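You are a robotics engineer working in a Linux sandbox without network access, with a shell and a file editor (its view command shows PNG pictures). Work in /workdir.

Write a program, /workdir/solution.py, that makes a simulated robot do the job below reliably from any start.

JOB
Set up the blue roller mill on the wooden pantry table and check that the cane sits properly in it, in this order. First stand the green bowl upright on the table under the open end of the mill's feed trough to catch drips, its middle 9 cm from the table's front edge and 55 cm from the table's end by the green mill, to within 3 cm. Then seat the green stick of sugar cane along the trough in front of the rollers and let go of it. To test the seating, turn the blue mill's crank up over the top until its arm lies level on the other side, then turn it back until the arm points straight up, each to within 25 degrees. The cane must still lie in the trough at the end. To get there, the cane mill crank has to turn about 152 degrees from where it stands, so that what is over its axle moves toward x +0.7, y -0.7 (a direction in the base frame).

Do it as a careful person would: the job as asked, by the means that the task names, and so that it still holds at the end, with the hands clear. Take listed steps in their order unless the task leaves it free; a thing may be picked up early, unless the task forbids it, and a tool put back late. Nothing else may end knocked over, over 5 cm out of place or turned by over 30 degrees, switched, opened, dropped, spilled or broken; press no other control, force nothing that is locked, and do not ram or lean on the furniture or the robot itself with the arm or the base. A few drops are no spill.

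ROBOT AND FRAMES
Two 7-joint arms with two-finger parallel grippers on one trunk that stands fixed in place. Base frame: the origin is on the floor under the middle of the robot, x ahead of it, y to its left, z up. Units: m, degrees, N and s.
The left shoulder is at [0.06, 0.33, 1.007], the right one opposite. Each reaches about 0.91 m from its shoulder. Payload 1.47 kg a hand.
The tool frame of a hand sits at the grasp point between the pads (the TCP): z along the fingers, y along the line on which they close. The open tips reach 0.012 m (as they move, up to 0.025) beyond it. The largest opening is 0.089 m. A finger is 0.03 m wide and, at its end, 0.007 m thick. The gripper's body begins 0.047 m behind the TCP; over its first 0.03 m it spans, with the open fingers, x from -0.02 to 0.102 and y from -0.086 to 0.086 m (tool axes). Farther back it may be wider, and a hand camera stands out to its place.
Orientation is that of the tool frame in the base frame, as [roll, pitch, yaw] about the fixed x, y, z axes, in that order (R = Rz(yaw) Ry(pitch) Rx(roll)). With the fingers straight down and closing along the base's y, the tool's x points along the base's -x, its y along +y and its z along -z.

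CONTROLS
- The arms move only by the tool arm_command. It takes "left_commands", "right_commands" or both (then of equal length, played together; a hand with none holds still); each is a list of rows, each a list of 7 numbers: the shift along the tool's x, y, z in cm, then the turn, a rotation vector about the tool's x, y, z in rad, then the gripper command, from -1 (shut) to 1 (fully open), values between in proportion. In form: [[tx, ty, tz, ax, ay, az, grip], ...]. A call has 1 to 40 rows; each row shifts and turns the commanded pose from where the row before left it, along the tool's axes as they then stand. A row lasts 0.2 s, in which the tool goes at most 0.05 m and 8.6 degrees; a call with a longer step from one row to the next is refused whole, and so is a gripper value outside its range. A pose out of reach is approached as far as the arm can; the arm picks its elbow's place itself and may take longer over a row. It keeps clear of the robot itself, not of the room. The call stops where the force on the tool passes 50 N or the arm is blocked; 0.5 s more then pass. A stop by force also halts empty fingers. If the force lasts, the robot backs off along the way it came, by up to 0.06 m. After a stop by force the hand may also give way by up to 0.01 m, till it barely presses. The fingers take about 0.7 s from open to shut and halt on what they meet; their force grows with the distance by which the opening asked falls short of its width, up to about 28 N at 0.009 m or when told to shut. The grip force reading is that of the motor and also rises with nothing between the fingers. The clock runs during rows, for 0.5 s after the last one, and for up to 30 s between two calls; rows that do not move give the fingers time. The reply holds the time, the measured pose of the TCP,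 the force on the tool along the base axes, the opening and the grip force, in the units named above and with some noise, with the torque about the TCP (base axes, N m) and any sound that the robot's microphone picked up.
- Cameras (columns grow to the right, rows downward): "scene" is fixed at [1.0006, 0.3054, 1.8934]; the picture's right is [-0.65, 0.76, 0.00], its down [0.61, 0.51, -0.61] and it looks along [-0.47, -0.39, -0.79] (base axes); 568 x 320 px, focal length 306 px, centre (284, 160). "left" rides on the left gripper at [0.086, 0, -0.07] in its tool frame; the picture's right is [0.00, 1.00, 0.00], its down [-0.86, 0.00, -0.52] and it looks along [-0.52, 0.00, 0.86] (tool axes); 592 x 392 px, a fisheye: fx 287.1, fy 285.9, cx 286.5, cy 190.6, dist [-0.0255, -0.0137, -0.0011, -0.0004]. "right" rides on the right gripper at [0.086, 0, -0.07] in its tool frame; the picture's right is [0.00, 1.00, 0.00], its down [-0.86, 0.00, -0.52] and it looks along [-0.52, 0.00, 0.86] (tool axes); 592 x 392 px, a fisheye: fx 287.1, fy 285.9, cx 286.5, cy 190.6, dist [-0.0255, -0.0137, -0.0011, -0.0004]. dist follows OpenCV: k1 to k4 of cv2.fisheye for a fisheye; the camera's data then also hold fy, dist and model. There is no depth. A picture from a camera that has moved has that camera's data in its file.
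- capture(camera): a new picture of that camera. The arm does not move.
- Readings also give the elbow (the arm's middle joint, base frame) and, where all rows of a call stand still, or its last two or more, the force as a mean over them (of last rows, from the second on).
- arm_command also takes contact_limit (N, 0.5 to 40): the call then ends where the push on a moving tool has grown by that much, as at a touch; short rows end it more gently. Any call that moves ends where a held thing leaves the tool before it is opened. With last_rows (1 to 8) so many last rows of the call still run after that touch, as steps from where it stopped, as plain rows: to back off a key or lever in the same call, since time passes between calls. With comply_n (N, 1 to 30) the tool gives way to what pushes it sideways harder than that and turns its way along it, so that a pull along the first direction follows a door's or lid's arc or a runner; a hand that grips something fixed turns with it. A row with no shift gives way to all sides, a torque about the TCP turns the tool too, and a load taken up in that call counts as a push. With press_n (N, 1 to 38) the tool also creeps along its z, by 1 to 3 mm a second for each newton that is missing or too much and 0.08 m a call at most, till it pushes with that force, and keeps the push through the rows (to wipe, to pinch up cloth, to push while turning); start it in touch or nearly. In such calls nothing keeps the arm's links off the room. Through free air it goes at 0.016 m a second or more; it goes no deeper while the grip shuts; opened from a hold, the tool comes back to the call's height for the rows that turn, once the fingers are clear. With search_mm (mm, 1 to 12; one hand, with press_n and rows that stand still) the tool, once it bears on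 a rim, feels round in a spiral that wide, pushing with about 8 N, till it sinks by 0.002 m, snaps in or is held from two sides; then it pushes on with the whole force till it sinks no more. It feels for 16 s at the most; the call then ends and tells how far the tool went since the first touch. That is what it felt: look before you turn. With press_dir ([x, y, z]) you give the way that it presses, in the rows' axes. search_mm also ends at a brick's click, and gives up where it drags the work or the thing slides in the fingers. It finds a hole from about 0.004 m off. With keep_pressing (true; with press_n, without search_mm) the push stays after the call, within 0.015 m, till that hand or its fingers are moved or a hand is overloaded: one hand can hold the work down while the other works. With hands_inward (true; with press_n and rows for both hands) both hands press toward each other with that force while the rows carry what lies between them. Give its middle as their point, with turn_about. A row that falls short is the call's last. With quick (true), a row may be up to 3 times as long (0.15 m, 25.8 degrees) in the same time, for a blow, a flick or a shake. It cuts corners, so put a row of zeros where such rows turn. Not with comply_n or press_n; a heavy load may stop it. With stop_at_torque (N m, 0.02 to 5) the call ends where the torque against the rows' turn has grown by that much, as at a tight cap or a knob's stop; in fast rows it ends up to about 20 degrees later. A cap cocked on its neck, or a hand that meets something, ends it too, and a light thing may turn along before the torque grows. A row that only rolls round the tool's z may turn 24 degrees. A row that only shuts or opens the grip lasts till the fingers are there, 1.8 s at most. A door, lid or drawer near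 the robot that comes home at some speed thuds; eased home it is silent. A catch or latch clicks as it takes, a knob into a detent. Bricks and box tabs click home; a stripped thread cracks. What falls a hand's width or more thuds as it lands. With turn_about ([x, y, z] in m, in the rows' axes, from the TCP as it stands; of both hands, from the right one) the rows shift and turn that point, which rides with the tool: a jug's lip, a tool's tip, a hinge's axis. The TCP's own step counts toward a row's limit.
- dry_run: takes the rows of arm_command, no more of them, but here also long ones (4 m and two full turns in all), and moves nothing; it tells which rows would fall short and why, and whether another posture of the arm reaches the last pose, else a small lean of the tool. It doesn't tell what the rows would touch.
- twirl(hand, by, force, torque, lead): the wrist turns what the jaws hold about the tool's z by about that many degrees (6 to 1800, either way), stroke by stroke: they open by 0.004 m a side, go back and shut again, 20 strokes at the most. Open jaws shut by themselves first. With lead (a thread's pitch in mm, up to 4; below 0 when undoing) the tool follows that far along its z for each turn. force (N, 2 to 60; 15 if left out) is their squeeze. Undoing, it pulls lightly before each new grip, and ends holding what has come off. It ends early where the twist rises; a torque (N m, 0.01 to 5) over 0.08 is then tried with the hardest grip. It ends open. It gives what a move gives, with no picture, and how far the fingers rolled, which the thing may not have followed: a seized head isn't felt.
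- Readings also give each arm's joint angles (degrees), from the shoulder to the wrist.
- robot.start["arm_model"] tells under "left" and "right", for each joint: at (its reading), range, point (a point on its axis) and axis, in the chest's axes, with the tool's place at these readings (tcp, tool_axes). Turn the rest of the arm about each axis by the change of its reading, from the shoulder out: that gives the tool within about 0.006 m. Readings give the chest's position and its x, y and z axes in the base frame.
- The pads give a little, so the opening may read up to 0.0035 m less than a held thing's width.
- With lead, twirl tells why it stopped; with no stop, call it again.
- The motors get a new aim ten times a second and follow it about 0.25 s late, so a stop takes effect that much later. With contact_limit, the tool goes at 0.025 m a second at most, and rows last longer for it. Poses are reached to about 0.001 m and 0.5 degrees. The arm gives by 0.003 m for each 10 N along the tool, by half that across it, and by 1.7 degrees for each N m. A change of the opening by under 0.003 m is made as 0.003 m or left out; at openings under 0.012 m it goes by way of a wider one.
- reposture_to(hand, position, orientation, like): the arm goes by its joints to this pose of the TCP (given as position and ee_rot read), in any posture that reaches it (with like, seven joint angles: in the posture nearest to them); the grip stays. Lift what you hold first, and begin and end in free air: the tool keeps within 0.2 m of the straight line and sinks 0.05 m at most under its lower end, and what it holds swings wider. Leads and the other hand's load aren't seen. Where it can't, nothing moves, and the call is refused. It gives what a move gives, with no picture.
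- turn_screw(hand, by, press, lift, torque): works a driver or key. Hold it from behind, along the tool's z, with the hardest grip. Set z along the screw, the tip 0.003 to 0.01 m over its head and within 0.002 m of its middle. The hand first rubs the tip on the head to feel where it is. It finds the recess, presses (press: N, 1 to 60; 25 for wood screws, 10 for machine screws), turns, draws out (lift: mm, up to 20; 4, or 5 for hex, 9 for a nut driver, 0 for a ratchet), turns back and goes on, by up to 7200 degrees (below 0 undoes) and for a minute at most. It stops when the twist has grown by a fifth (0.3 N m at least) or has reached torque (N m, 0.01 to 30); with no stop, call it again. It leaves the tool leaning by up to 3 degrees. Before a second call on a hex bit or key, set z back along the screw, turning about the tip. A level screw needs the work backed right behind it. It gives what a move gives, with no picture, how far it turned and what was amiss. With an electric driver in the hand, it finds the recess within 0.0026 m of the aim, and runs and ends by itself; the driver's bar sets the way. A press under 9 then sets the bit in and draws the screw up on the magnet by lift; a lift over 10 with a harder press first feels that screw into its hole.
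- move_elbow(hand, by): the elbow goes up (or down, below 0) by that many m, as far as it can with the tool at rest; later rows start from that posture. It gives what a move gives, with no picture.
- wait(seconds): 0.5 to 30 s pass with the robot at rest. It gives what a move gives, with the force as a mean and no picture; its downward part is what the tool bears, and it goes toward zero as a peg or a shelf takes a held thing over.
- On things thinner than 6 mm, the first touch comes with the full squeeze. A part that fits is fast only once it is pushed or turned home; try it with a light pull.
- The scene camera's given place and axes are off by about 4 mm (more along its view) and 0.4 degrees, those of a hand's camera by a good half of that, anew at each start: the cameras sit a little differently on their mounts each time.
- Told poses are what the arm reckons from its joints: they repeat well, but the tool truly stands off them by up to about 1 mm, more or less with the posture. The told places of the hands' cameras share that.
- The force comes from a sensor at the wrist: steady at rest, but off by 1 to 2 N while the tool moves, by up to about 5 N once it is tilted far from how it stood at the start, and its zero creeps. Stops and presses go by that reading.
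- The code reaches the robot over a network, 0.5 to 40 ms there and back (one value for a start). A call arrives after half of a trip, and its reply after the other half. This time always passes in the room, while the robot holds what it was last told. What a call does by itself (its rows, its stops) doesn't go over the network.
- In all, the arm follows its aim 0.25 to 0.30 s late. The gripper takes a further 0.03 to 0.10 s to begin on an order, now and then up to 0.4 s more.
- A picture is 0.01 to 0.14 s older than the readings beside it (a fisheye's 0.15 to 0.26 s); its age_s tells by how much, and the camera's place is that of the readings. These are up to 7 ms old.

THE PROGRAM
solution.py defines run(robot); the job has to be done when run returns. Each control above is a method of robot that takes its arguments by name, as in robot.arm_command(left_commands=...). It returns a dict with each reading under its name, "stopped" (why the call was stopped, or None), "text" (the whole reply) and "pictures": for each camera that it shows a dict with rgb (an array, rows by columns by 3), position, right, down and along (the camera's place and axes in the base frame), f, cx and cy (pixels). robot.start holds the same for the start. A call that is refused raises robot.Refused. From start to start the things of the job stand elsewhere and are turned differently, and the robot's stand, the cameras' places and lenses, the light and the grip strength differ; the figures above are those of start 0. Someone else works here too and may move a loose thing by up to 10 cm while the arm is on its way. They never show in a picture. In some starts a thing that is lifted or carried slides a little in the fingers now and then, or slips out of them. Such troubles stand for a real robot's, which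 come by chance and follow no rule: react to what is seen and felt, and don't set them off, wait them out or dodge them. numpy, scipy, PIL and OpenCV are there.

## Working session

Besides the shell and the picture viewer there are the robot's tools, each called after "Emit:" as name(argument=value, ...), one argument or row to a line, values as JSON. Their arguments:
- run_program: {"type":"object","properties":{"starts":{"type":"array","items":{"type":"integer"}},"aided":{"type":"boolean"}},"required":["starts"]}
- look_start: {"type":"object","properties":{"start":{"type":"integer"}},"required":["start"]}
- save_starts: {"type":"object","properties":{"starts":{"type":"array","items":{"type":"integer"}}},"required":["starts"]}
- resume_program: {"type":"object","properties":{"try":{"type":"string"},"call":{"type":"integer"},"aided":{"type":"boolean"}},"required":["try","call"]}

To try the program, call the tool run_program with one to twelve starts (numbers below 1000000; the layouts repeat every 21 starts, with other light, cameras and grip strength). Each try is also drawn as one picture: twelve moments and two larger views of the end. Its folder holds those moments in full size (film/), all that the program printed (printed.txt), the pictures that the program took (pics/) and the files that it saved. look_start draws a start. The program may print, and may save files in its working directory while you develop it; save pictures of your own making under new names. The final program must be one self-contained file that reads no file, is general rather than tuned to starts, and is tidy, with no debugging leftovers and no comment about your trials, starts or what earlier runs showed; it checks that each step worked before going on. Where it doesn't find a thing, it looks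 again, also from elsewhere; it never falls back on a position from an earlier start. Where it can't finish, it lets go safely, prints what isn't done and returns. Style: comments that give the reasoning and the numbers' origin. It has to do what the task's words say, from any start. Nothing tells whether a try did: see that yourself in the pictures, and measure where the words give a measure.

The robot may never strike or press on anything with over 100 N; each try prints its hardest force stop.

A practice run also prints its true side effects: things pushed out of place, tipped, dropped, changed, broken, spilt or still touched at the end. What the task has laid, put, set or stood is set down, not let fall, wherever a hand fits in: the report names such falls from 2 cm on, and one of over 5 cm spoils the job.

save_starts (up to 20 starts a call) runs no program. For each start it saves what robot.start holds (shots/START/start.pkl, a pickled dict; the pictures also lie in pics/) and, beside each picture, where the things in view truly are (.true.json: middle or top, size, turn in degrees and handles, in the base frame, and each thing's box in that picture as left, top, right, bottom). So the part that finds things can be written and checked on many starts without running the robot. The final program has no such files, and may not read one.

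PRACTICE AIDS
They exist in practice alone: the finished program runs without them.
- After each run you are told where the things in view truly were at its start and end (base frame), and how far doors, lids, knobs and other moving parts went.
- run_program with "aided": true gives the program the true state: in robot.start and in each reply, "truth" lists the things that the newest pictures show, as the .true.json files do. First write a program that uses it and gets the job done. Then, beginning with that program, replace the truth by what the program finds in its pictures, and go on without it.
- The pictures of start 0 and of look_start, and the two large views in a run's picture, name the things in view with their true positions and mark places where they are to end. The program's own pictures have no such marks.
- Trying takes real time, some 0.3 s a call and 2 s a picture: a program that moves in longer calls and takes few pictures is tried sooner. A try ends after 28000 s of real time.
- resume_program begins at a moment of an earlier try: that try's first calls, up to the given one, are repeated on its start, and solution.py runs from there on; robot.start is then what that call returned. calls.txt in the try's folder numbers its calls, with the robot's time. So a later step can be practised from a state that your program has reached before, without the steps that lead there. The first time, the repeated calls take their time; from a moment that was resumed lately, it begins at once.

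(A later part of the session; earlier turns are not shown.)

View /tmp/retry_sheet.png

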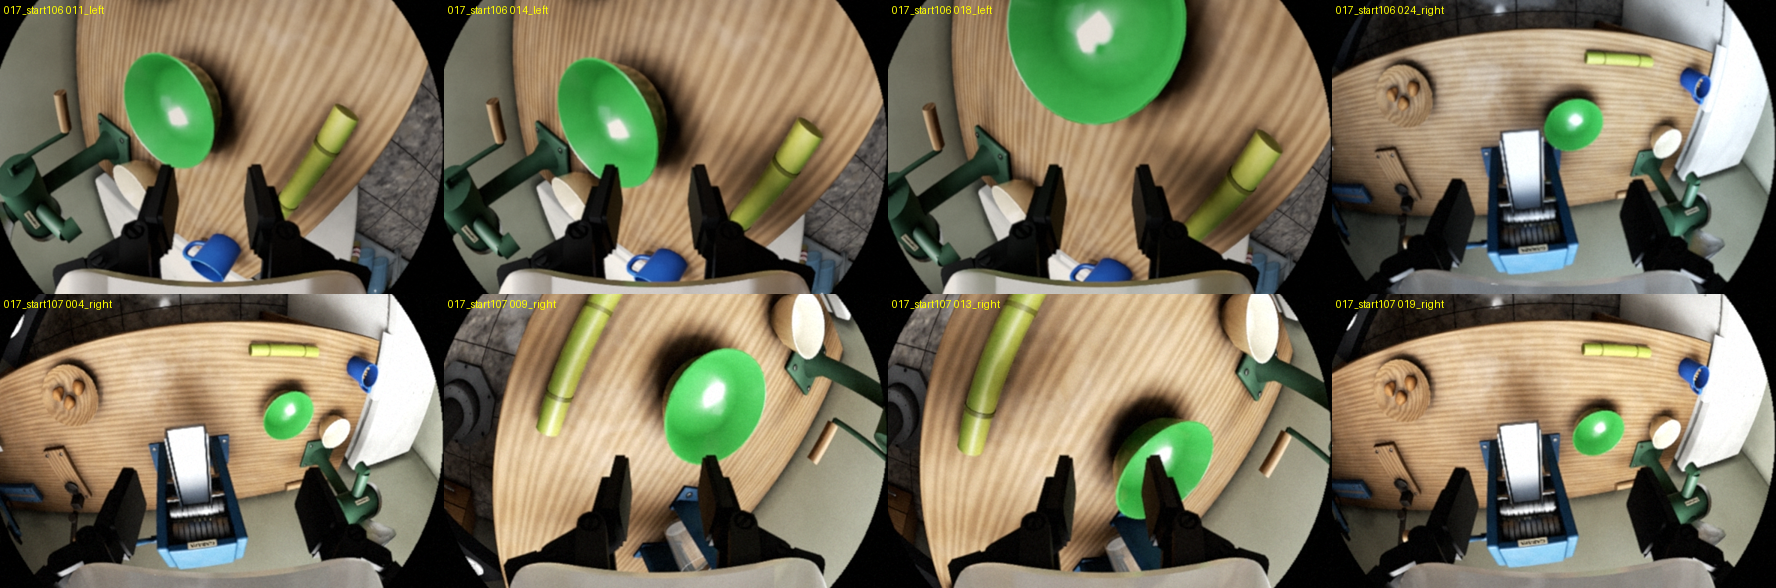

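Emit:
run_program(
  starts=[108,109,110,113,114,115,116,117,120,48611,307519,902344],
)

```text
start 108: the program ran to its end; ended at 185 s after 113 calls; force stops 0; side effects: none; picture: runs/018_start108/film.png
truly, at the start (base frame, m): bowl middle [0.799, -0.12, 0.868], turned -146.0 degrees; pantry table top [0.521, -0.492, 0.84], turned -45.0 degrees; piece of sugar cane middle [0.717, 0.019, 0.853], turned -135.0 degrees; cane mill trough top [0.658, -0.234, 1.027], turned -45.0 degrees; cane mill crank middle [0.592, -0.334, 1.128], turned to 118.0 degrees (shut 0.0, open 360.0)
truly, at the end (base frame, m): bowl middle [0.576, -0.163, 0.868], turned -161.0 degrees; pantry table top [0.521, -0.492, 0.84], turned -45.0 degrees; piece of sugar cane middle [0.665, -0.241, 1.04], turned 135.0 degrees; cane mill trough top [0.658, -0.234, 1.027], turned -45.0 degrees; cane mill crank middle [0.663, -0.405, 1.188], turned to 179.4 degrees (shut 0.0, open 360.0); upper cane roller middle [0.747, -0.322, 1.074], turned to -179.4 degrees (shut 0.0, open 360.0); lower cane roller middle [0.747, -0.322, 1.006], turned to 179.4 degrees (shut 0.0, open 360.0); walnut middle [0.426, -0.315, 0.856], turned -48.0 degrees; bar glass middle [0.747, -0.322, 0.887], turned -45.0 degrees; wooden nut dish middle [0.415, -0.343, 0.856], turned -45.0 degrees; walnut middle [0.422, -0.361, 0.857], turned -56.0 degrees
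truly, parts that move: cane mill crank turns from 0 (shut) to 360 (open) degrees: 118 at the start, 118 to 269.3 on the way, 179.4 at the end; upper cane roller turns from 0 (shut) to 360 (open) degrees: -118 at the start, -269.3 to -118 on the way, -179.4 at the end; lower cane roller turns from 0 (shut) to 360 (open) degrees: 118 at the start, 118 to 269.3 on the way, 179.4 at the end; corn mill crank turns from 0 (shut) to 360 (open) degrees: 0 at the start, 0 to 0 on the way, 0 at the end; nut cracker lever turns from -100 (shut) to 0 (open) degrees: -100 at the start, -100 to -100 on the way, -100 at the end
Done: the bowl stands in its place, the cane lies in the trough, the crank went over and back.

start 109: the program ran to its end; ended at 188 s after 113 calls; force stops 0; side effects: none; picture: runs/018_start109/film.png
truly, at the start (base frame, m): bowl middle [0.808, -0.099, 0.868], turned 55.0 degrees; pantry table top [0.521, -0.492, 0.84], turned -45.0 degrees; piece of sugar cane middle [0.717, 0.019, 0.853], turned -135.0 degrees; cane mill trough top [0.658, -0.234, 1.027], turned -45.0 degrees; cane mill crank middle [0.592, -0.334, 1.128], turned to 118.0 degrees (shut 0.0, open 360.0)
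truly, at the end (base frame, m): bowl middle [0.583, -0.156, 0.868], turned 43.0 degrees; pantry table top [0.521, -0.492, 0.84], turned -45.0 degrees; piece of sugar cane middle [0.665, -0.24, 1.04], turned 135.0 degrees; cane mill trough top [0.658, -0.234, 1.027], turned -45.0 degrees; cane mill crank middle [0.664, -0.406, 1.188], turned to 180.1 degrees (shut 0.0, open 360.0); upper cane roller middle [0.747, -0.322, 1.074], turned to -180.1 degrees (shut 0.0, open 360.0); lower cane roller middle [0.747, -0.322, 1.006], turned to 180.1 degrees (shut 0.0, open 360.0); walnut middle [0.426, -0.315, 0.856], turned -48.0 degrees; bar glass middle [0.747, -0.322, 0.887], turned -45.0 degrees; wooden nut dish middle [0.415, -0.343, 0.856], turned -45.0 degrees; walnut middle [0.422, -0.361, 0.857], turned -56.0 degrees
truly, parts that move: cane mill crank turns from 0 (shut) to 360 (open) degrees: 118 at the start, 117 to 269.4 on the way, 180.1 at the end; upper cane roller turns from 0 (shut) to 360 (open) degrees: -118 at the start, -269.4 to -117 on the way, -180.1 at the end; lower cane roller turns from 0 (shut) to 360 (open) degrees: 118 at the start, 117 to 269.4 on the way, 180.1 at the end; corn mill crank turns from 0 (shut) to 360 (open) degrees: 0 at the start, 0 to 0 on the way, 0 at the end; nut cracker lever turns from -100 (shut) to 0 (open) degrees: -100 at the start, -100 to -100 on the way, -100 at the end
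Done: the bowl stands in its place, the cane lies in the trough, the crank went over and back.

start 110: the program ran to its end; ended at 182 s after 113 calls; force stops 0; side effects: none; picture: runs/018_start110/film.png
truly, at the start (base frame, m): bowl middle [0.75, -0.143, 0.868], turned 139.0 degrees; pantry table top [0.485, -0.528, 0.84], turned -45.0 degrees; piece of sugar cane middle [0.681, -0.017, 0.853], turned -135.0 degrees; cane mill trough top [0.623, -0.269, 1.027], turned -45.0 degrees; cane mill crank middle [0.556, -0.37, 1.128], turned to 118.0 degrees (shut 0.0, open 360.0)
truly, at the end (base frame, m): bowl middle [0.541, -0.193, 0.868], turned 124.0 degrees; pantry table top [0.485, -0.528, 0.84], turned -45.0 degrees; piece of sugar cane middle [0.631, -0.278, 1.04], turned 134.0 degrees; cane mill trough top [0.623, -0.269, 1.027], turned -45.0 degrees; cane mill crank middle [0.627, -0.44, 1.188], turned to 179.5 degrees (shut 0.0, open 360.0); upper cane roller middle [0.711, -0.358, 1.074], turned to -179.5 degrees (shut 0.0, open 360.0); lower cane roller middle [0.711, -0.358, 1.006], turned to 179.5 degrees (shut 0.0, open 360.0); walnut middle [0.39, -0.351, 0.856], turned -48.0 degrees; bar glass middle [0.711, -0.358, 0.887], turned -45.0 degrees; wooden nut dish middle [0.379, -0.379, 0.856], turned -45.0 degrees; walnut middle [0.386, -0.396, 0.857], turned -56.0 degrees
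truly, parts that move: cane mill crank turns from 0 (shut) to 360 (open) degrees: 118 at the start, 118 to 269.3 on the way, 179.5 at the end; upper cane roller turns from 0 (shut) to 360 (open) degrees: -118 at the start, -269.3 to -118 on the way, -179.5 at the end; lower cane roller turns from 0 (shut) to 360 (open) degrees: 118 at the start, 118 to 269.3 on the way, 179.5 at the end; corn mill crank turns from 0 (shut) to 360 (open) degrees: 0 at the start, 0 to 0 on the way, 0 at the end; nut cracker lever turns from -100 (shut) to 0 (open) degrees: -100 at the start, -100 to -100 on the way, -100 at the end
Done: the bowl stands in its place, the cane lies in the trough, the crank went over and back.

start 113: the program ran to its end; ended at 187 s after 113 calls; force stops 0; side effects: none; picture: runs/018_start113/film.png
truly, at the start (base frame, m): bowl middle [0.749, -0.217, 0.868], turned 1.0 degrees; pantry table top [0.45, -0.563, 0.84], turned -45.0 degrees; piece of sugar cane middle [0.646, -0.052, 0.853], turned -135.0 degrees; cane mill trough top [0.588, -0.305, 1.027], turned -45.0 degrees; cane mill crank middle [0.521, -0.405, 1.128], turned to 118.0 degrees (shut 0.0, open 360.0)
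truly, at the end (base frame, m): bowl middle [0.508, -0.232, 0.868], turned 6.0 degrees; pantry table top [0.45, -0.563, 0.84], turned -45.0 degrees; piece of sugar cane middle [0.599, -0.313, 1.04], turned 135.0 degrees; cane mill trough top [0.588, -0.305, 1.027], turned -45.0 degrees; cane mill crank middle [0.592, -0.476, 1.188], turned to 179.9 degrees (shut 0.0, open 360.0); upper cane roller middle [0.676, -0.393, 1.074], turned to -179.9 degrees (shut 0.0, open 360.0); lower cane roller middle [0.676, -0.393, 1.006], turned to 179.9 degrees (shut 0.0, open 360.0); walnut middle [0.355, -0.386, 0.856], turned -48.0 degrees; bar glass middle [0.676, -0.393, 0.887], turned -45.0 degrees; wooden nut dish middle [0.344, -0.414, 0.856], turned -45.0 degrees; walnut middle [0.351, -0.431, 0.857], turned -56.0 degrees
truly, parts that move: cane mill crank turns from 0 (shut) to 360 (open) degrees: 118 at the start, 118 to 269.9 on the way, 179.9 at the end; upper cane roller turns from 0 (shut) to 360 (open) degrees: -118 at the start, -269.9 to -118 on the way, -179.9 at the end; lower cane roller turns from 0 (shut) to 360 (open) degrees: 118 at the start, 118 to 269.9 on the way, 179.9 at the end; corn mill crank turns from 0 (shut) to 360 (open) degrees: 0 at the start, 0 to 0 on the way, 0 at the end; nut cracker lever turns from -100 (shut) to 0 (open) degrees: -100 at the start, -100 to -100 on the way, -100 at the end
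Done: the bowl stands in its place, the cane lies in the trough, the crank went over and back.

start 114: the program ran to its end; ended at 213 s after 128 calls; force stops 0; side effects: none; picture: runs/018_start114/film.png
truly, at the start (base frame, m): bowl middle [0.786, -0.074, 0.868], turned 161.0 degrees; pantry table top [0.521, -0.492, 0.84], turned -45.0 degrees; piece of sugar cane middle [0.717, 0.019, 0.853], turned -135.0 degrees; cane mill trough top [0.658, -0.234, 1.027], turned -45.0 degrees; cane mill crank middle [0.592, -0.334, 1.128], turned to 118.0 degrees (shut 0.0, open 360.0)
truly, at the end (base frame, m): bowl middle [0.573, -0.162, 0.868], turned 161.0 degrees; pantry table top [0.521, -0.492, 0.84], turned -45.0 degrees; piece of sugar cane middle [0.665, -0.24, 1.04], turned 135.0 degrees; cane mill trough top [0.658, -0.234, 1.027], turned -45.0 degrees; cane mill crank middle [0.664, -0.406, 1.188], turned to 180.1 degrees (shut 0.0, open 360.0); upper cane roller middle [0.747, -0.322, 1.074], turned to -180.1 degrees (shut 0.0, open 360.0); lower cane roller middle [0.747, -0.322, 1.006], turned to 180.1 degrees (shut 0.0, open 360.0); walnut middle [0.426, -0.315, 0.856], turned -48.0 degrees; bar glass middle [0.747, -0.322, 0.887], turned -45.0 degrees; wooden nut dish middle [0.415, -0.343, 0.856], turned -45.0 degrees; walnut middle [0.422, -0.361, 0.857], turned -56.0 degrees
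truly, parts that move: cane mill crank turns from 0 (shut) to 360 (open) degrees: 118 at the start, 116.1 to 269.2 on the way, 180.1 at the end; upper cane roller turns from 0 (shut) to 360 (open) degrees: -118 at the start, -269.2 to -116.1 on the way, -180.1 at the end; lower cane roller turns from 0 (shut) to 360 (open) degrees: 118 at the start, 116.1 to 269.2 on the way, 180.1 at the end; corn mill crank turns from 0 (shut) to 360 (open) degrees: 0 at the start, 0 to 0 on the way, 0 at the end; nut cracker lever turns from -100 (shut) to 0 (open) degrees: -100 at the start, -100 to -100 on the way, -100 at the end
Done: the bowl stands in its place, the cane lies in the trough, the crank went over and back.

start 115: the program ran to its end; ended at 209 s after 124 calls; force stops 0; side effects: none; picture: runs/018_start115/film.png
truly, at the start (base frame, m): bowl middle [0.785, -0.193, 0.868], turned -81.0 degrees; pantry table top [0.45, -0.563, 0.84], turned -45.0 degrees; piece of sugar cane middle [0.646, -0.052, 0.853], turned -135.0 degrees; cane mill trough top [0.588, -0.305, 1.027], turned -45.0 degrees; cane mill crank middle [0.521, -0.405, 1.128], turned to 118.0 degrees (shut 0.0, open 360.0)
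truly, at the end (base frame, m): bowl middle [0.51, -0.225, 0.868], turned -103.0 degrees; pantry table top [0.45, -0.563, 0.84], turned -45.0 degrees; piece of sugar cane middle [0.595, -0.312, 1.04], turned 135.0 degrees; cane mill trough top [0.588, -0.305, 1.027], turned -45.0 degrees; cane mill crank middle [0.593, -0.477, 1.188], turned to 180.1 degrees (shut 0.0, open 360.0); upper cane roller middle [0.676, -0.393, 1.074], turned to -180.1 degrees (shut 0.0, open 360.0); lower cane roller middle [0.676, -0.393, 1.006], turned to 180.1 degrees (shut 0.0, open 360.0); walnut middle [0.355, -0.386, 0.856], turned -48.0 degrees; bar glass middle [0.676, -0.393, 0.887], turned -45.0 degrees; wooden nut dish middle [0.344, -0.414, 0.856], turned -45.0 degrees; walnut middle [0.351, -0.431, 0.857], turned -56.0 degrees; walnut middle [0.315, -0.429, 0.857], turned -44.0 degrees
truly, parts that move: cane mill crank turns from 0 (shut) to 360 (open) degrees: 118 at the start, 118 to 269.5 on the way, 180.1 at the end; upper cane roller turns from 0 (shut) to 360 (open) degrees: -118 at the start, -269.5 to -118 on the way, -180.1 at the end; lower cane roller turns from 0 (shut) to 360 (open) degrees: 118 at the start, 118 to 269.5 on the way, 180.1 at the end; corn mill crank turns from 0 (shut) to 360 (open) degrees: 0 at the start, 0 to 0 on the way, 0 at the end; nut cracker lever turns from -100 (shut) to 0 (open) degrees: -100 at the start, -100 to -100 on the way, -100 at the end
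Done: the bowl stands in its place, the cane lies in the trough, the crank went over and back.

start 116: the program ran to its end; ended at 180 s after 113 calls; force stops 0; side effects: none; picture: runs/018_start116/film.png
truly, at the start (base frame, m): bowl middle [0.82, -0.044, 0.868], turned 146.0 degrees; pantry table top [0.521, -0.492, 0.84], turned -45.0 degrees; piece of sugar cane middle [0.717, 0.019, 0.853], turned -135.0 degrees; cane mill trough top [0.658, -0.234, 1.027], turned -45.0 degrees; cane mill crank middle [0.592, -0.334, 1.128], turned to 118.0 degrees (shut 0.0, open 360.0)
truly, at the end (base frame, m): bowl middle [0.582, -0.162, 0.868], turned 117.0 degrees; pantry table top [0.521, -0.492, 0.84], turned -45.0 degrees; piece of sugar cane middle [0.666, -0.243, 1.04], turned 135.0 degrees; cane mill trough top [0.658, -0.234, 1.027], turned -45.0 degrees; cane mill crank middle [0.663, -0.406, 1.188], turned to 180.0 degrees (shut 0.0, open 360.0); upper cane roller middle [0.747, -0.322, 1.074], turned to -180.0 degrees (shut 0.0, open 360.0); lower cane roller middle [0.747, -0.322, 1.006], turned to 180.0 degrees (shut 0.0, open 360.0); walnut middle [0.426, -0.315, 0.856], turned -48.0 degrees; bar glass middle [0.747, -0.322, 0.887], turned -45.0 degrees; wooden nut dish middle [0.415, -0.343, 0.856], turned -45.0 degrees; walnut middle [0.422, -0.361, 0.857], turned -56.0 degrees
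truly, parts that move: cane mill crank turns from 0 (shut) to 360 (open) degrees: 118 at the start, 118 to 269.3 on the way, 180 at the end; upper cane roller turns from 0 (shut) to 360 (open) degrees: -118 at the start, -269.3 to -118 on the way, -180 at the end; lower cane roller turns from 0 (shut) to 360 (open) degrees: 118 at the start, 118 to 269.3 on the way, 180 at the end; corn mill crank turns from 0 (shut) to 360 (open) degrees: 0 at the start, 0 to 0 on the way, 0 at the end; nut cracker lever turns from -100 (shut) to 0 (open) degrees: -100 at the start, -100 to -100 on the way, -100 at the end
Done: the bowl stands in its place, the cane lies in the trough, the crank went over and back.

start 117: the program ran to its end; ended at 217 s after 129 calls; force stops 0; side effects: none; picture: runs/018_start117/film.png
truly, at the start (base frame, m): bowl middle [0.779, -0.076, 0.868], turned -42.0 degrees; pantry table top [0.521, -0.492, 0.84], turned -45.0 degrees; piece of sugar cane middle [0.717, 0.019, 0.853], turned -135.0 degrees; cane mill trough top [0.658, -0.234, 1.027], turned -45.0 degrees; cane mill crank middle [0.592, -0.334, 1.128], turned to 118.0 degrees (shut 0.0, open 360.0)
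truly, at the end (base frame, m): bowl middle [0.584, -0.157, 0.868], turned -67.0 degrees; pantry table top [0.521, -0.492, 0.84], turned -45.0 degrees; piece of sugar cane middle [0.664, -0.24, 1.04], turned 135.0 degrees; cane mill trough top [0.658, -0.234, 1.027], turned -45.0 degrees; cane mill crank middle [0.663, -0.405, 1.188], turned to 179.9 degrees (shut 0.0, open 360.0); upper cane roller middle [0.747, -0.322, 1.074], turned to -179.9 degrees (shut 0.0, open 360.0); lower cane roller middle [0.747, -0.322, 1.006], turned to 179.9 degrees (shut 0.0, open 360.0); walnut middle [0.426, -0.315, 0.856], turned -48.0 degrees; bar glass middle [0.747, -0.322, 0.887], turned -45.0 degrees; wooden nut dish middle [0.415, -0.343, 0.856], turned -45.0 degrees; walnut middle [0.422, -0.361, 0.857], turned -56.0 degrees
truly, parts that move: cane mill crank turns from 0 (shut) to 360 (open) degrees: 118 at the start, 117.5 to 269.5 on the way, 179.9 at the end; upper cane roller turns from 0 (shut) to 360 (open) degrees: -118 at the start, -269.5 to -117.5 on the way, -179.9 at the end; lower cane roller turns from 0 (shut) to 360 (open) degrees: 118 at the start, 117.5 to 269.5 on the way, 179.9 at the end; corn mill crank turns from 0 (shut) to 360 (open) degrees: 0 at the start, 0 to 0 on the way, 0 at the end; nut cracker lever turns from -100 (shut) to 0 (open) degrees: -100 at the start, -100 to -100 on the way, -100 at the end
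Done: the bowl stands in its place, the cane lies in the trough, the crank went over and back.

start 120: the program ran to its end; ended at 186 s after 112 calls; force stops 0; side effects: none; picture: runs/018_start120/film.png
truly, at the start (base frame, m): bowl middle [0.767, -0.184, 0.868], turned -140.0 degrees; pantry table top [0.45, -0.563, 0.84], turned -45.0 degrees; piece of sugar cane middle [0.646, -0.052, 0.853], turned -135.0 degrees; cane mill trough top [0.588, -0.305, 1.027], turned -45.0 degrees; cane mill crank middle [0.521, -0.405, 1.128], turned to 118.0 degrees (shut 0.0, open 360.0)
truly, at the end (base frame, m): bowl middle [0.507, -0.233, 0.868], turned -155.0 degrees; pantry table top [0.45, -0.563, 0.84], turned -45.0 degrees; piece of sugar cane middle [0.597, -0.314, 1.04], turned 135.0 degrees; cane mill trough top [0.588, -0.305, 1.027], turned -45.0 degrees; cane mill crank middle [0.592, -0.475, 1.188], turned to 179.2 degrees (shut 0.0, open 360.0); upper cane roller middle [0.676, -0.393, 1.074], turned to -179.2 degrees (shut 0.0, open 360.0); lower cane roller middle [0.676, -0.393, 1.006], turned to 179.2 degrees (shut 0.0, open 360.0); walnut middle [0.355, -0.386, 0.856], turned -48.0 degrees; bar glass middle [0.676, -0.393, 0.887], turned -45.0 degrees; wooden nut dish middle [0.344, -0.414, 0.856], turned -45.0 degrees; walnut middle [0.351, -0.431, 0.857], turned -56.0 degrees
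truly, parts that move: cane mill crank turns from 0 (shut) to 360 (open) degrees: 118 at the start, 118 to 268.5 on the way, 179.2 at the end; upper cane roller turns from 0 (shut) to 360 (open) degrees: -118 at the start, -268.5 to -118 on the way, -179.2 at the end; lower cane roller turns from 0 (shut) to 360 (open) degrees: 118 at the start, 118 to 268.5 on the way, 179.2 at the end; corn mill crank turns from 0 (shut) to 360 (open) degrees: 0 at the start, 0 to 0 on the way, 0 at the end; nut cracker lever turns from -100 (shut) to 0 (open) degrees: -100 at the start, -100 to -100 on the way, -100 at the end
Done: the bowl stands in its place, the cane lies in the trough, the crank went over and back.

start 48611: the program ran to its end; ended at 193 s after 113 calls; force stops 0; side effects: none; picture: runs/018_start48611/film.png
truly, at the start (base frame, m): bowl middle [0.836, -0.096, 0.868], turned 155.0 degrees; pantry table top [0.521, -0.492, 0.84], turned -45.0 degrees; piece of sugar cane middle [0.717, 0.019, 0.853], turned -135.0 degrees; cane mill trough top [0.658, -0.234, 1.027], turned -45.0 degrees; cane mill crank middle [0.592, -0.334, 1.128], turned to 118.0 degrees (shut 0.0, open 360.0)
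truly, at the end (base frame, m): bowl middle [0.573, -0.161, 0.868], turned 122.0 degrees; pantry table top [0.521, -0.492, 0.84], turned -45.0 degrees; piece of sugar cane middle [0.666, -0.242, 1.04], turned 134.0 degrees; cane mill trough top [0.658, -0.234, 1.027], turned -45.0 degrees; cane mill crank middle [0.664, -0.406, 1.188], turned to 180.2 degrees (shut 0.0, open 360.0); upper cane roller middle [0.747, -0.322, 1.074], turned to -180.2 degrees (shut 0.0, open 360.0); lower cane roller middle [0.747, -0.322, 1.006], turned to 180.2 degrees (shut 0.0, open 360.0); walnut middle [0.426, -0.315, 0.856], turned -48.0 degrees; bar glass middle [0.747, -0.322, 0.887], turned -45.0 degrees; wooden nut dish middle [0.415, -0.343, 0.856], turned -45.0 degrees; walnut middle [0.422, -0.361, 0.857], turned -56.0 degrees
truly, parts that move: cane mill crank turns from 0 (shut) to 360 (open) degrees: 118 at the start, 118 to 269.4 on the way, 180.2 at the end; upper cane roller turns from 0 (shut) to 360 (open) degrees: -118 at the start, -269.4 to -118 on the way, -180.2 at the end; lower cane roller turns from 0 (shut) to 360 (open) degrees: 118 at the start, 118 to 269.4 on the way, 180.2 at the end; corn mill crank turns from 0 (shut) to 360 (open) degrees: 0 at the start, 0 to 0 on the way, 0 at the end; nut cracker lever turns from -100 (shut) to 0 (open) degrees: -100 at the start, -100 to -100 on the way, -100 at the end
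Done: the bowl stands in its place, the cane lies in the trough, the crank went over and back.

start 307519: the program ran to its end; ended at 185 s after 113 calls; force stops 0; side effects: none; picture: runs/018_start307519/film.png
truly, at the start (base frame, m): bowl middle [0.781, -0.091, 0.868], turned 120.0 degrees; pantry table top [0.521, -0.492, 0.84], turned -45.0 degrees; piece of sugar cane middle [0.717, 0.019, 0.853], turned -135.0 degrees; cane mill trough top [0.658, -0.234, 1.027], turned -45.0 degrees; cane mill crank middle [0.592, -0.334, 1.128], turned to 118.0 degrees (shut 0.0, open 360.0)
truly, at the end (base frame, m): bowl middle [0.576, -0.164, 0.868], turned 104.0 degrees; pantry table top [0.521, -0.492, 0.84], turned -45.0 degrees; piece of sugar cane middle [0.664, -0.241, 1.04], turned 134.0 degrees; cane mill trough top [0.658, -0.234, 1.027], turned -45.0 degrees; cane mill crank middle [0.663, -0.405, 1.188], turned to 179.8 degrees (shut 0.0, open 360.0); upper cane roller middle [0.747, -0.322, 1.074], turned to -179.8 degrees (shut 0.0, open 360.0); lower cane roller middle [0.747, -0.322, 1.006], turned to 179.8 degrees (shut 0.0, open 360.0); walnut middle [0.426, -0.315, 0.856], turned -48.0 degrees; bar glass middle [0.747, -0.322, 0.887], turned -45.0 degrees; wooden nut dish middle [0.415, -0.343, 0.856], turned -45.0 degrees; walnut middle [0.422, -0.361, 0.857], turned -56.0 degrees
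truly, parts that move: cane mill crank turns from 0 (shut) to 360 (open) degrees: 118 at the start, 118 to 269.1 on the way, 179.8 at the end; upper cane roller turns from 0 (shut) to 360 (open) degrees: -118 at the start, -269.1 to -118 on the way, -179.8 at the end; lower cane roller turns from 0 (shut) to 360 (open) degrees: 118 at the start, 118 to 269.1 on the way, 179.8 at the end; corn mill crank turns from 0 (shut) to 360 (open) degrees: 0 at the start, 0 to 0 on the way, 0 at the end; nut cracker lever turns from -100 (shut) to 0 (open) degrees: -100 at the start, -100 to -100 on the way, -100 at the end
Done: the bowl stands in its place, the cane lies in the trough, the crank went over and back.

start 902344: the program ran to its end; ended at 192 s after 113 calls; force stops 0; side effects: none; picture: runs/018_start902344/film.png
truly, at the start (base frame, m): bowl middle [0.781, -0.091, 0.868], turned 120.0 degrees; pantry table top [0.521, -0.492, 0.84], turned -45.0 degrees; piece of sugar cane middle [0.717, 0.019, 0.853], turned -135.0 degrees; cane mill trough top [0.658, -0.234, 1.027], turned -45.0 degrees; cane mill crank middle [0.592, -0.334, 1.128], turned to 118.0 degrees (shut 0.0, open 360.0)
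truly, at the end (base frame, m): bowl middle [0.577, -0.163, 0.868], turned 106.0 degrees; pantry table top [0.521, -0.492, 0.84], turned -45.0 degrees; piece of sugar cane middle [0.667, -0.244, 1.04], turned 135.0 degrees; cane mill trough top [0.658, -0.234, 1.027], turned -45.0 degrees; cane mill crank middle [0.664, -0.406, 1.188], turned to 180.3 degrees (shut 0.0, open 360.0); upper cane roller middle [0.747, -0.322, 1.074], turned to -180.3 degrees (shut 0.0, open 360.0); lower cane roller middle [0.747, -0.322, 1.006], turned to 180.3 degrees (shut 0.0, open 360.0); walnut middle [0.426, -0.315, 0.856], turned -48.0 degrees; bar glass middle [0.747, -0.322, 0.887], turned -45.0 degrees; wooden nut dish middle [0.415, -0.343, 0.856], turned -45.0 degrees; walnut middle [0.422, -0.361, 0.857], turned -56.0 degrees
truly, parts that move: cane mill crank turns from 0 (shut) to 360 (open) degrees: 118 at the start, 118 to 269.7 on the way, 180.3 at the end; upper cane roller turns from 0 (shut) to 360 (open) degrees: -118 at the start, -269.7 to -118 on the way, -180.3 at the end; lower cane roller turns from 0 (shut) to 360 (open) degrees: 118 at the start, 118 to 269.7 on the way, 180.3 at the end; corn mill crank turns from 0 (shut) to 360 (open) degrees: 0 at the start, 0 to 0 on the way, 0 at the end; nut cracker lever turns from -100 (shut) to 0 (open) degrees: -100 at the start, -100 to -100 on the way, -100 at the end
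Done: the bowl stands in its place, the cane lies in the trough, the crank went over and back.
```

```bash
cd /workdir; python3 - <<'E'
import numpy as np, glob, os
from PIL import Image, ImageDraw
A,B,C=(0.658,-0.234),(0.623,-0.269),(0.588,-0.305)
res={108:(A,(0.576,-0.163),(0.665,-0.241)),109:(A,(0.583,-0.156),(0.665,-0.24)),110:(B,(0.541,-0.193),(0.631,-0.278)),
113:(C,(0.508,-0.232),(0.599,-0.313)),114:(A,(0.573,-0.162),(0.665,-0.24)),115:(C,(0.51,-0.225),(0.595,-0.312)),
116:(A,(0.582,-0.162),(0.666,-0.243)),117:(A,(0.584,-0.157),(0.664,-0.24)),120:(C,(0.507,-0.233),(0.597,-0.314)),
48611:(A,(0.573,-0.161),(0.666,-0.242)),307519:(A,(0.576,-0.164),(0.664,-0.241)),902344:(A,(0.577,-0.163),(0.667,-0.244))}
X=np.array([1,-1])/2**.5; Y=np.array([1,1])/2**.5
for s,(t,b,c) in res.items():
    t,b,c=map(np.array,(t,b,c))
    print(s,"bowl off %.1f mm"%(1000*np.linalg.norm(b-(t-0.105*X))),"cane along %.1f across %.1f"%(1000*(c-t)@X,1000*(c-t)@Y))
W,H=296,196
ds=["018_start114","018_start115","018_start117"]
im=Image.new("RGB",(W*6,H*6))
for r,d in enumerate(ds):
    fs=[f for f in sorted(glob.glob(f"runs/{d}/pics/*.png")) if not os.path.basename(f).startswith("000") and "scene" not in f]
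    print(d,[os.path.basename(f)[:-4] for f in fs])
    for c,f in enumerate(fs[:12]):
        p=Image.open(f).convert("RGB").resize((W,H))
        ImageDraw.Draw(p).text((4,4),d[4:]+" "+os.path.basename(f)[:-4],fill=(255,255,0))
        im.paste(p,((c%6)*W,(2*r+c//6)*H))
im.save("/tmp/retry_sheet2.png")
E
for s in 114 115 117; do echo == $s; head -45 runs/018_start$s/calls.txt | awk '{printf "%s:%s(%s) ", $1,$4,$2}'; echo; done; md5sum solution.py runs/018_start108/solution.py
```

```text
108 bowl off 8.4 mm cane along 9.9 across 0.0
109 bowl off 3.8 mm cane along 9.2 across 0.7
110 bowl off 7.9 mm cane along 12.0 across -0.7
113 bowl off 5.9 mm cane along 13.4 across 2.1
114 bowl off 11.0 mm cane along 9.2 across 0.7
115 bowl off 6.9 mm cane along 9.9 across -0.0
116 bowl off 2.8 mm cane along 12.0 across -0.7
117 bowl off 2.8 mm cane along 8.5 across 0.0
120 bowl off 7.1 mm cane along 12.7 across -0.0
48611 bowl off 10.8 mm cane along 11.3 across 0.0
307519 bowl off 8.8 mm cane along 9.2 across -0.7
902344 bowl off 7.5 mm cane along 13.4 across -0.7
018_start114 ['004_right', '010_right', '014_right', '017_right', '024_right', '029_right', '033_right', '036_right', '048_right', '053_right', '056_right', '060_right', '066_right', '070_right', '074_right', '080_right', '150_right', '155_right']
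018_start115 ['004_right', '009_right', '013_right', '019_right', '024_right', '028_right', '031_right', '043_right', '049_right', '053_right', '056_right', '063_right', '067_right', '070_right', '076_right', '147_right', '150_right']
018_start117 ['005_right', '010_right', '014_right', '017_right', '024_right', '030_right', '034_right', '037_right', '049_right', '055_right', '059_right', '062_right', '069_right', '073_right', '077_right', '083_right', '153_right', '158_right']
== 114
1:capture(0.1) 2:reposture_to(3.8) 3:wait(4.8) 4:capture(4.8) 5:reposture_to(12.8) 6:reposture_to(14.3) 7:arm_command(16.3) 8:wait(17.3) 9:capture(17.4) 10:arm_command(19.6) 11:wait(20.6) 12:capture(20.7) 13:arm_command(22.6) 14:wait(23.6) 15:capture(23.7) 16:arm_command(27.1) 17:reposture_to(29.5) 18:arm_command(31.2) 19:wait(32.3) 20:capture(32.3) 21:reposture_to(41.2) 22:arm_command(43.0) 23:wait(44.0) 24:capture(44.0) 25:arm_command(46.4) 26:wait(47.4) 27:capture(47.4) 28:arm_command(49.3) 29:wait(50.3) 30:capture(50.3) 31:arm_command(53.0) 32:arm_command(54.8) 33:arm_command(55.9) 34:arm_command(58.5) 35:arm_command(60.9) 36:arm_command(62.7) 37:arm_command(64.2) 38:wait(65.2) 39:capture(65.3) 40:reposture_to(69.1) 41:arm_command(70.7) 42:wait(71.7) 43:capture(71.7) 44:arm_command(73.9) 45:wait(74.9) 
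== 115
1:capture(0.1) 2:reposture_to(2.9) 3:wait(3.9) 4:capture(3.9) 5:reposture_to(13.7) 6:arm_command(15.4) 7:wait(16.5) 8:capture(16.5) 9:arm_command(18.8) 10:wait(19.9) 11:capture(19.9) 12:arm_command(23.4) 13:reposture_to(25.9) 14:arm_command(27.6) 15:wait(28.7) 16:capture(28.7) 17:reposture_to(38.1) 18:arm_command(39.9) 19:wait(40.9) 20:capture(40.9) 21:arm_command(43.1) 22:wait(44.1) 23:capture(44.1) 24:arm_command(46.0) 25:wait(47.0) 26:capture(47.0) 27:arm_command(49.7) 28:arm_command(52.2) 29:arm_command(53.4) 30:arm_command(56.6) 31:arm_command(59.0) 32:arm_command(61.3) 33:arm_command(62.7) 34:wait(63.7) 35:capture(63.7) 36:reposture_to(66.5) 37:reposture_to(68.2) 38:arm_command(70.0) 39:wait(71.0) 40:capture(71.0) 41:arm_command(73.1) 42:wait(74.2) 43:capture(74.2) 44:arm_command(76.1) 45:wait(77.1) 
== 117
1:capture(0.1) 2:reposture_to(4.4) 3:wait(5.4) 4:capture(5.4) 5:reposture_to(15.3) 6:arm_command(17.1) 7:wait(18.1) 8:capture(18.1) 9:arm_command(20.5) 10:wait(21.6) 11:capture(21.6) 12:arm_command(23.5) 13:wait(24.5) 14:capture(24.5) 15:arm_command(28.0) 16:reposture_to(30.4) 17:arm_command(32.2) 18:wait(33.2) 19:capture(33.3) 20:reposture_to(40.6) 21:reposture_to(42.5) 22:arm_command(44.3) 23:wait(45.3) 24:capture(45.3) 25:arm_command(47.5) 26:wait(48.6) 27:capture(48.6) 28:arm_command(50.4) 29:wait(51.4) 30:capture(51.5) 31:arm_command(54.4) 32:arm_command(56.1) 33:arm_command(57.7) 34:arm_command(60.8) 35:arm_command(63.4) 36:arm_command(65.0) 37:arm_command(66.3) 38:wait(67.3) 39:capture(67.4) 40:reposture_to(71.0) 41:reposture_to(72.7) 42:arm_command(74.2) 43:wait(75.3) 44:capture(75.3) 45:arm_command(77.6) 
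2683dd92b8d93e5cd0f70eef759eb92f  solution.py
2683dd92b8d93e5cd0f70eef759eb92f  runs/018_start108/solution.py
```

View /tmp/retry_sheet2.png

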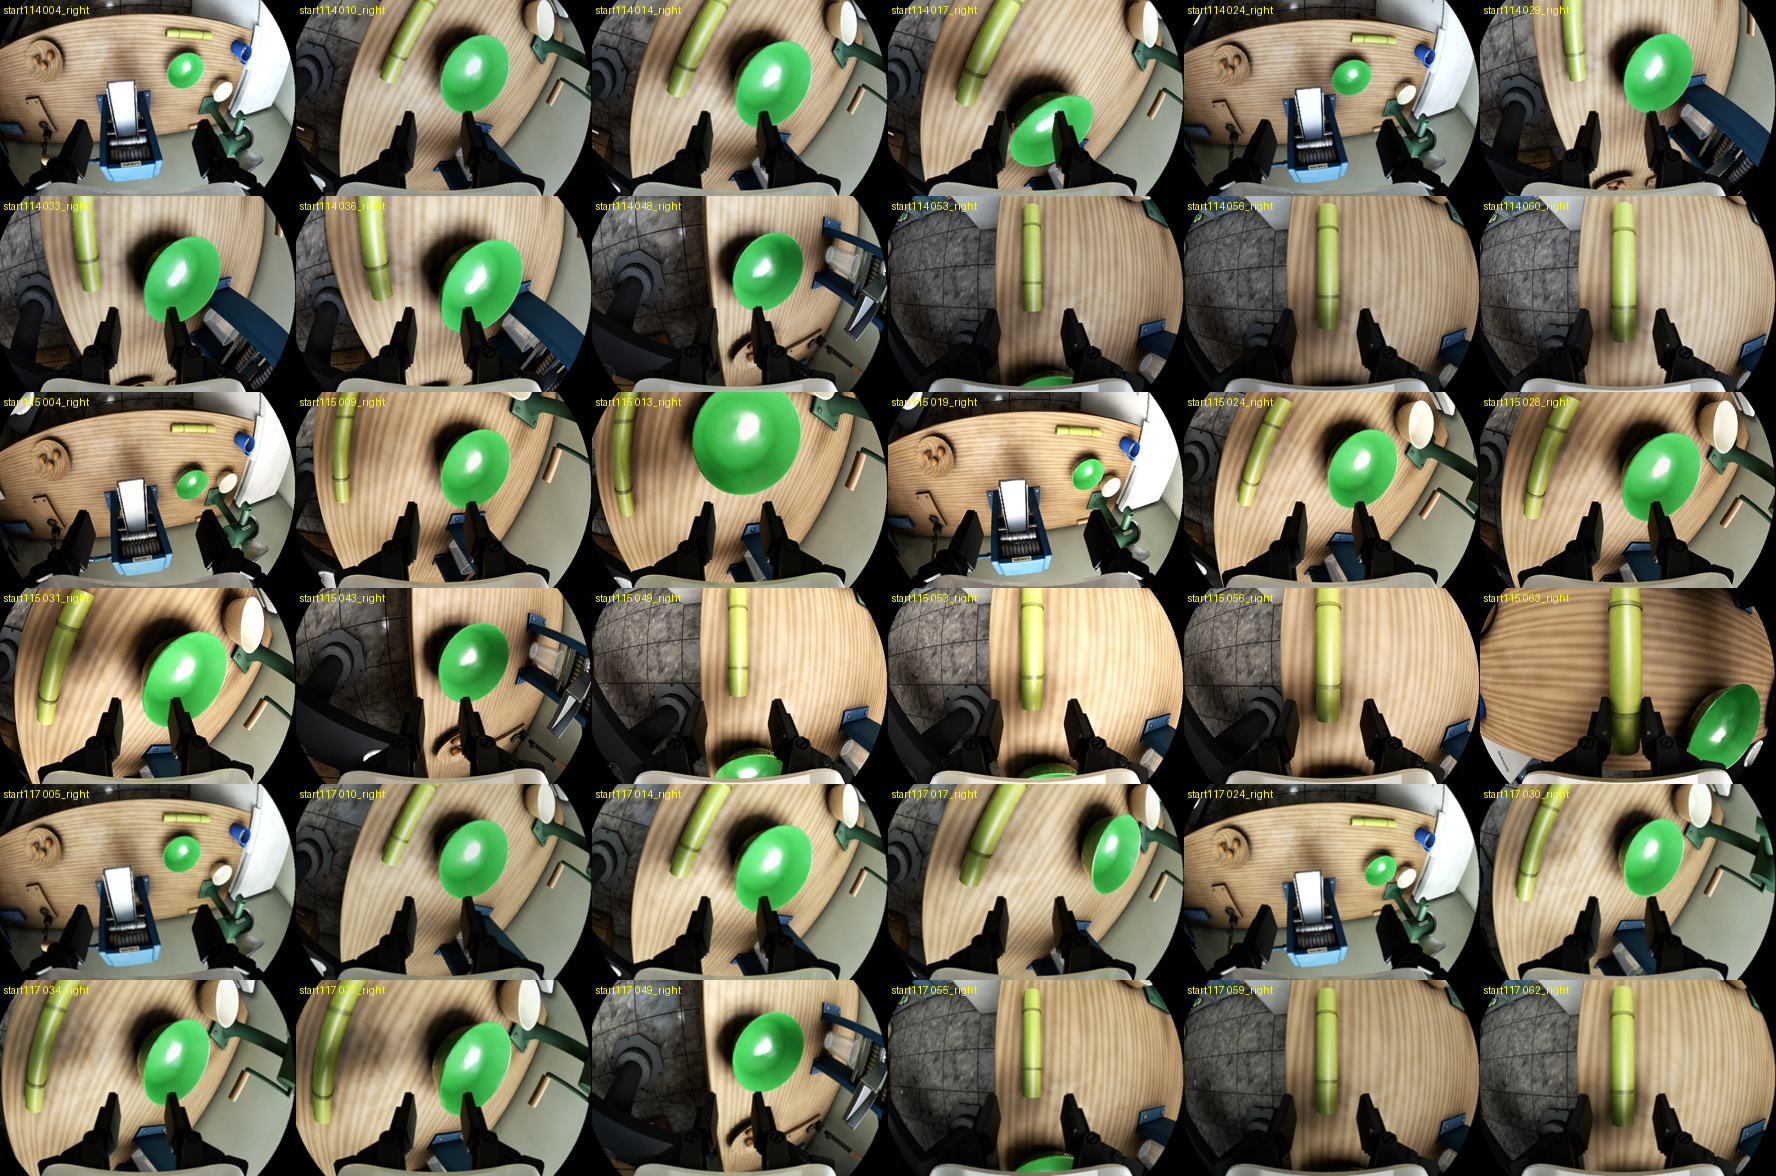

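```bash
cd /workdir; sed -n 1,74p solution.py; echo ...; sed -n 690,785p solution.py; grep -n -i -E "truth|pickle|open\(|trial run|start [0-9]|debug|TODO|earlier run" solution.py
```

```text
"""Set up the cane mill: bowl under the trough, cane in the trough, crank over and back.

The things are found by fitting their outlines to the colours in the pictures. Each grasp is
planned on the arm's model before the arm moves, and each step ends with a look or a reading
that tells whether it worked. A step that did not work is begun anew from what is seen then.

Lengths are in m and angles in rad. A pose is (position, axes), with the axes as columns.
"""
import itertools
from collections import namedtuple
from functools import partial

import cv2
import numpy as np
from scipy.ndimage import binary_fill_holes
from scipy.optimize import least_squares
from scipy.spatial.transform import Rotation
from scipy.special import expit

UP = np.array([0.0, 0.0, 1.0])
FULL_OPENING = 0.089                            # from the robot's description

# The task's own measures: the bowl's middle from the table's front edge and from its end, and the
# crank's two stops. Crank angles count from straight up, positive away from the trough.
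FROM_EDGE, FROM_END = 0.09, 0.55
LEVEL, UPRIGHT = np.pi / 2, 0.0

# Sizes measured on the things themselves. Places are in the mill's frame: the origin lies on the
# floor under the trough's middle, x runs toward the rollers and y toward the green mill.
TABLE_Z, TROUGH_Z, WALL_Z = 0.84, 1.027, 1.044  # table top, trough floor, top of the trough's walls
BOWL_RADIUS, BOWL_HEIGHT = 0.065, 0.056
BOWL_RINGS = [(0.012, 0.062), (0.024, 0.057), (0.036, 0.05), (0.048, 0.04)]   # depth under the rim, radius
CANE_RADIUS, CANE_LENGTH = 0.013, 0.16
AXLE = np.array([0.125, 0.0, 1.074])
CRANK_RADIUS, ARM_RADIUS, ARM_Y = 0.15, 0.005, -0.091
HANDLE_RADIUS, HANDLE_LENGTH, HANDLE_Y = 0.011, 0.075, -0.135

# Boxes are (lowest corner, highest corner).
FRAME_BOXES = [
    ((0.08, 0.055, TABLE_Z), (0.17, 0.073, 1.120)),       # side plates
    ((0.08, -0.073, TABLE_Z), (0.17, -0.055, 1.120)),
    ((0.08, -0.055, 1.106), (0.17, 0.055, 1.124)),        # lid
    ((0.08, 0.055, TABLE_Z), (0.17, 0.099, 0.846)),       # feet
    ((0.08, -0.099, TABLE_Z), (0.17, -0.055, 0.846)),
]
INSIDE_BOX = ((0.079, -0.054, TABLE_Z), (0.171, 0.054, 1.106))      # the room between the plates
ROLLER_BOX = ((0.104, -0.055, 0.96), (0.17, 0.055, 1.106))
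TROUGH_BOX = ((-0.085, -0.027, 1.024), (0.085, 0.027, WALL_Z))
TROUGH_SHEETS = [
    ((-0.085, -0.027, 1.024), (0.085, 0.027, TROUGH_Z)),
    ((-0.085, 0.024, 1.024), (0.085, 0.027, WALL_Z)),
    ((-0.085, -0.027, 1.024), (0.085, -0.024, WALL_Z)),
]
TROUGH_FLANKS = [((-0.085, y, 1.024), (0.085, y, WALL_Z - 0.001)) for y in (-0.027, 0.027)]
TABLE_BOX = ((-0.195, -1.11, 0.0), (0.365, 0.55, TABLE_Z))
# Three boxes cover the disc that the crank can sweep; they stand in for it until it is measured.
CRANK_BOXES = [(AXLE + [-x, -0.175, -z], AXLE + [x, -0.085, z])
               for x, z in ((0.162, 0.08), (0.13, 0.13), (0.08, 0.162))]
# The rest of the pantry, as keep-out zones for the arms.
ROOM_BOXES = [
    ((0.365, -2.0, 0.0), (1.0, 2.0, 3.0)),                # wall
    ((-0.45, 0.55, 0.0), (0.365, 1.3, 0.92)),             # freezer
    ((0.03, 0.33, TABLE_Z), (0.31, 0.52, 1.32)),          # green mill with its dish
    ((0.18, 0.235, 0.92), (0.22, 0.34, 1.09)),            # its crank
    ((0.04, -0.43, TABLE_Z), (0.28, -0.33, 0.93)),        # nutcracker
    ((0.21, -0.40, TABLE_Z), (0.31, -0.36, 1.21)),        # its lever
    ((0.12, -1.2, 1.25), (0.365, -0.45, 1.8)),            # shelf
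    ((-0.18, -0.34, TABLE_Z), (-0.01, -0.17, 0.885)),     # nut dish
    ((-0.14, 0.41, TABLE_Z), (0.0, 0.52, 0.915)),         # mug
]


# ---------------------------------------------------------------------------------- geometry

...

class Failed(Exception):
    """A step did not work; it may be begun anew from a fresh look."""


class Hand:
    """One arm's controls and its latest readings."""

    def __init__(self, robot, name):
        self.robot, self.name, self.arm = robot, name, Arm(robot.start, name)
        self.opening = FULL_OPENING             # as asked; width is as measured
        self.read(robot.start)
        self.aim = self.pose                    # as asked: rows count from it, not from the measured pose

    def read(self, reply):
        keys = "position", "ee_rot", "joint angles", "wrist_force", "gripper_width"
        position, angles, joints, force, self.width = (reply[f"{self.name}_{key}"] for key in keys)
        self.pose = np.array(position), Rotation.from_euler("xyz", angles, degrees=True).as_matrix()
        self.joints, self.force = np.radians(joints), np.array(force)
        return reply.get("stopped")

    def look(self):
        self.read(self.robot.wait(seconds=0.5))             # the picture lags by up to 0.26 s
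        return View(self.robot.capture(camera=self.name)["pictures"][self.name], self.pose, self.width)

    def command(self, rows, **limits):
        rows = [[*map(float, row), float(2 * self.opening / FULL_OPENING - 1)] for row in rows]
        return self.read(self.robot.arm_command(**{f"{self.name}_commands": rows}, **limits))

    def grip(self, opening):
        if opening != self.opening:
            self.opening = opening
            if self.command(np.zeros((4, 6))):              # the fingers take 0.7 s and may begin late
                self.aim = self.pose

    def move(self, poses, step=0.025, **limits):
        """Go through the poses on straight lines. Returns why the hand didn't get there, or None."""
        rows = []
        for pose in poses:
            spin = Rotation.from_matrix(self.aim[1].T @ pose[1]).magnitude()
            count = max(1, np.linalg.norm(pose[0] - self.aim[0]) / step, spin / np.radians(6))   # 8.6 are allowed
            for after in between(self.aim, pose, int(np.ceil(count))):
                position, axes = self.aim
                row_turn = Rotation.from_matrix(axes.T @ after[1]).as_rotvec()
                rows.append([*(100 * (after[0] - position) @ axes), *row_turn])     # rows count in cm
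                self.aim = after
        stopped = None
        while rows and not stopped:
            stopped, rows = self.command(rows[:40], **limits), rows[40:]
        if not stopped and np.linalg.norm(self.pose[0] - self.aim[0]) > 0.015:      # more than the arm's give
            stopped = "out of reach"
        if stopped:
            self.aim = self.pose
        return stopped

    def assume(self, posture):
        """Go by the joints to this posture."""
        position, axes, _, _ = self.arm.forward(posture[None])
        angles = Rotation.from_matrix(axes[0]).as_euler("xyz", degrees=True)
        try:
            stopped = self.read(self.robot.reposture_to(hand=self.name, position=position[0].tolist(),
                                                        orientation=angles.tolist(), like=np.degrees(posture).tolist()))
        except self.robot.Refused as refusal:
            raise Failed(f"a move was refused: {refusal}") from refusal
        self.aim = self.pose
        if stopped:
            raise Failed(f"a move was stopped: {stopped}")


# The hand's camera in the tool frame, from the robot's description: its place, and right, down, along.
LENS = np.array([0.086, 0, -0.07])
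LENS_AXES = np.column_stack([[0, 1, 0], unit([-0.86, 0, -0.52]), unit([-0.52, 0, 0.86])])

# Lookouts in the mill's frame: where the camera is held and what it is aimed at. The overview is in
# line with the trough and takes in the mill, both edges of the table and what lies between.
OVERVIEW = ((-0.24, 0.0, 1.26), (0.0, 0.05, 0.95))
CRANK_VIEWS = [((-0.16, 0.08, 1.26), (0.08, -0.08, 1.14)), ((-0.18, -0.28, 1.24), (0.08, -0.08, 1.14))]
SIDE_VIEWS = [((-0.18, 0.22, 1.22), (0.04, 0.22, TABLE_Z)), ((-0.24, -0.18, 1.3), (0.02, -0.2, TABLE_Z))]

UNDER_TROUGH = np.array([-0.105, 0.0, TABLE_Z])     # where the task's two measures meet, by the table's size
CANE_X = 0.01               # the seated cane's middle: its front end is then 14 mm short of the rollers
BOWL_TILT = np.radians(22)  # the slope of the bowl's wall: pads at this lean hold it level
STAND_OFF = 0.09            # a grasp begins this far back, where the camera sees the thing past the fingers
STROKE = np.radians(40)     # of the crank: the hand's lean can swing that far between wall and reach
ATTEMPTS = 10               # two do when nothing goes wrong: the work, and the last look over it

# The openings that the pads read on each thing: its width less their give, with 3 to 4 mm either way.
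# The bowl's 3 mm wall reads up to 8 mm where it curves under the pads; empty fingers read 0.
EMPTY = 0.001
HOLDING = {Bowl: (EMPTY, 0.014), Cane: (0.021, 0.03), Crank: (0.017, 0.027)}

# One way to do a step: what speaks against it, the poses to be checked, how to grip, where to put down,
# and the corners of the way there.
Option = namedtuple("Option", "penalty path grip put way", defaults=(None, None, None))
```

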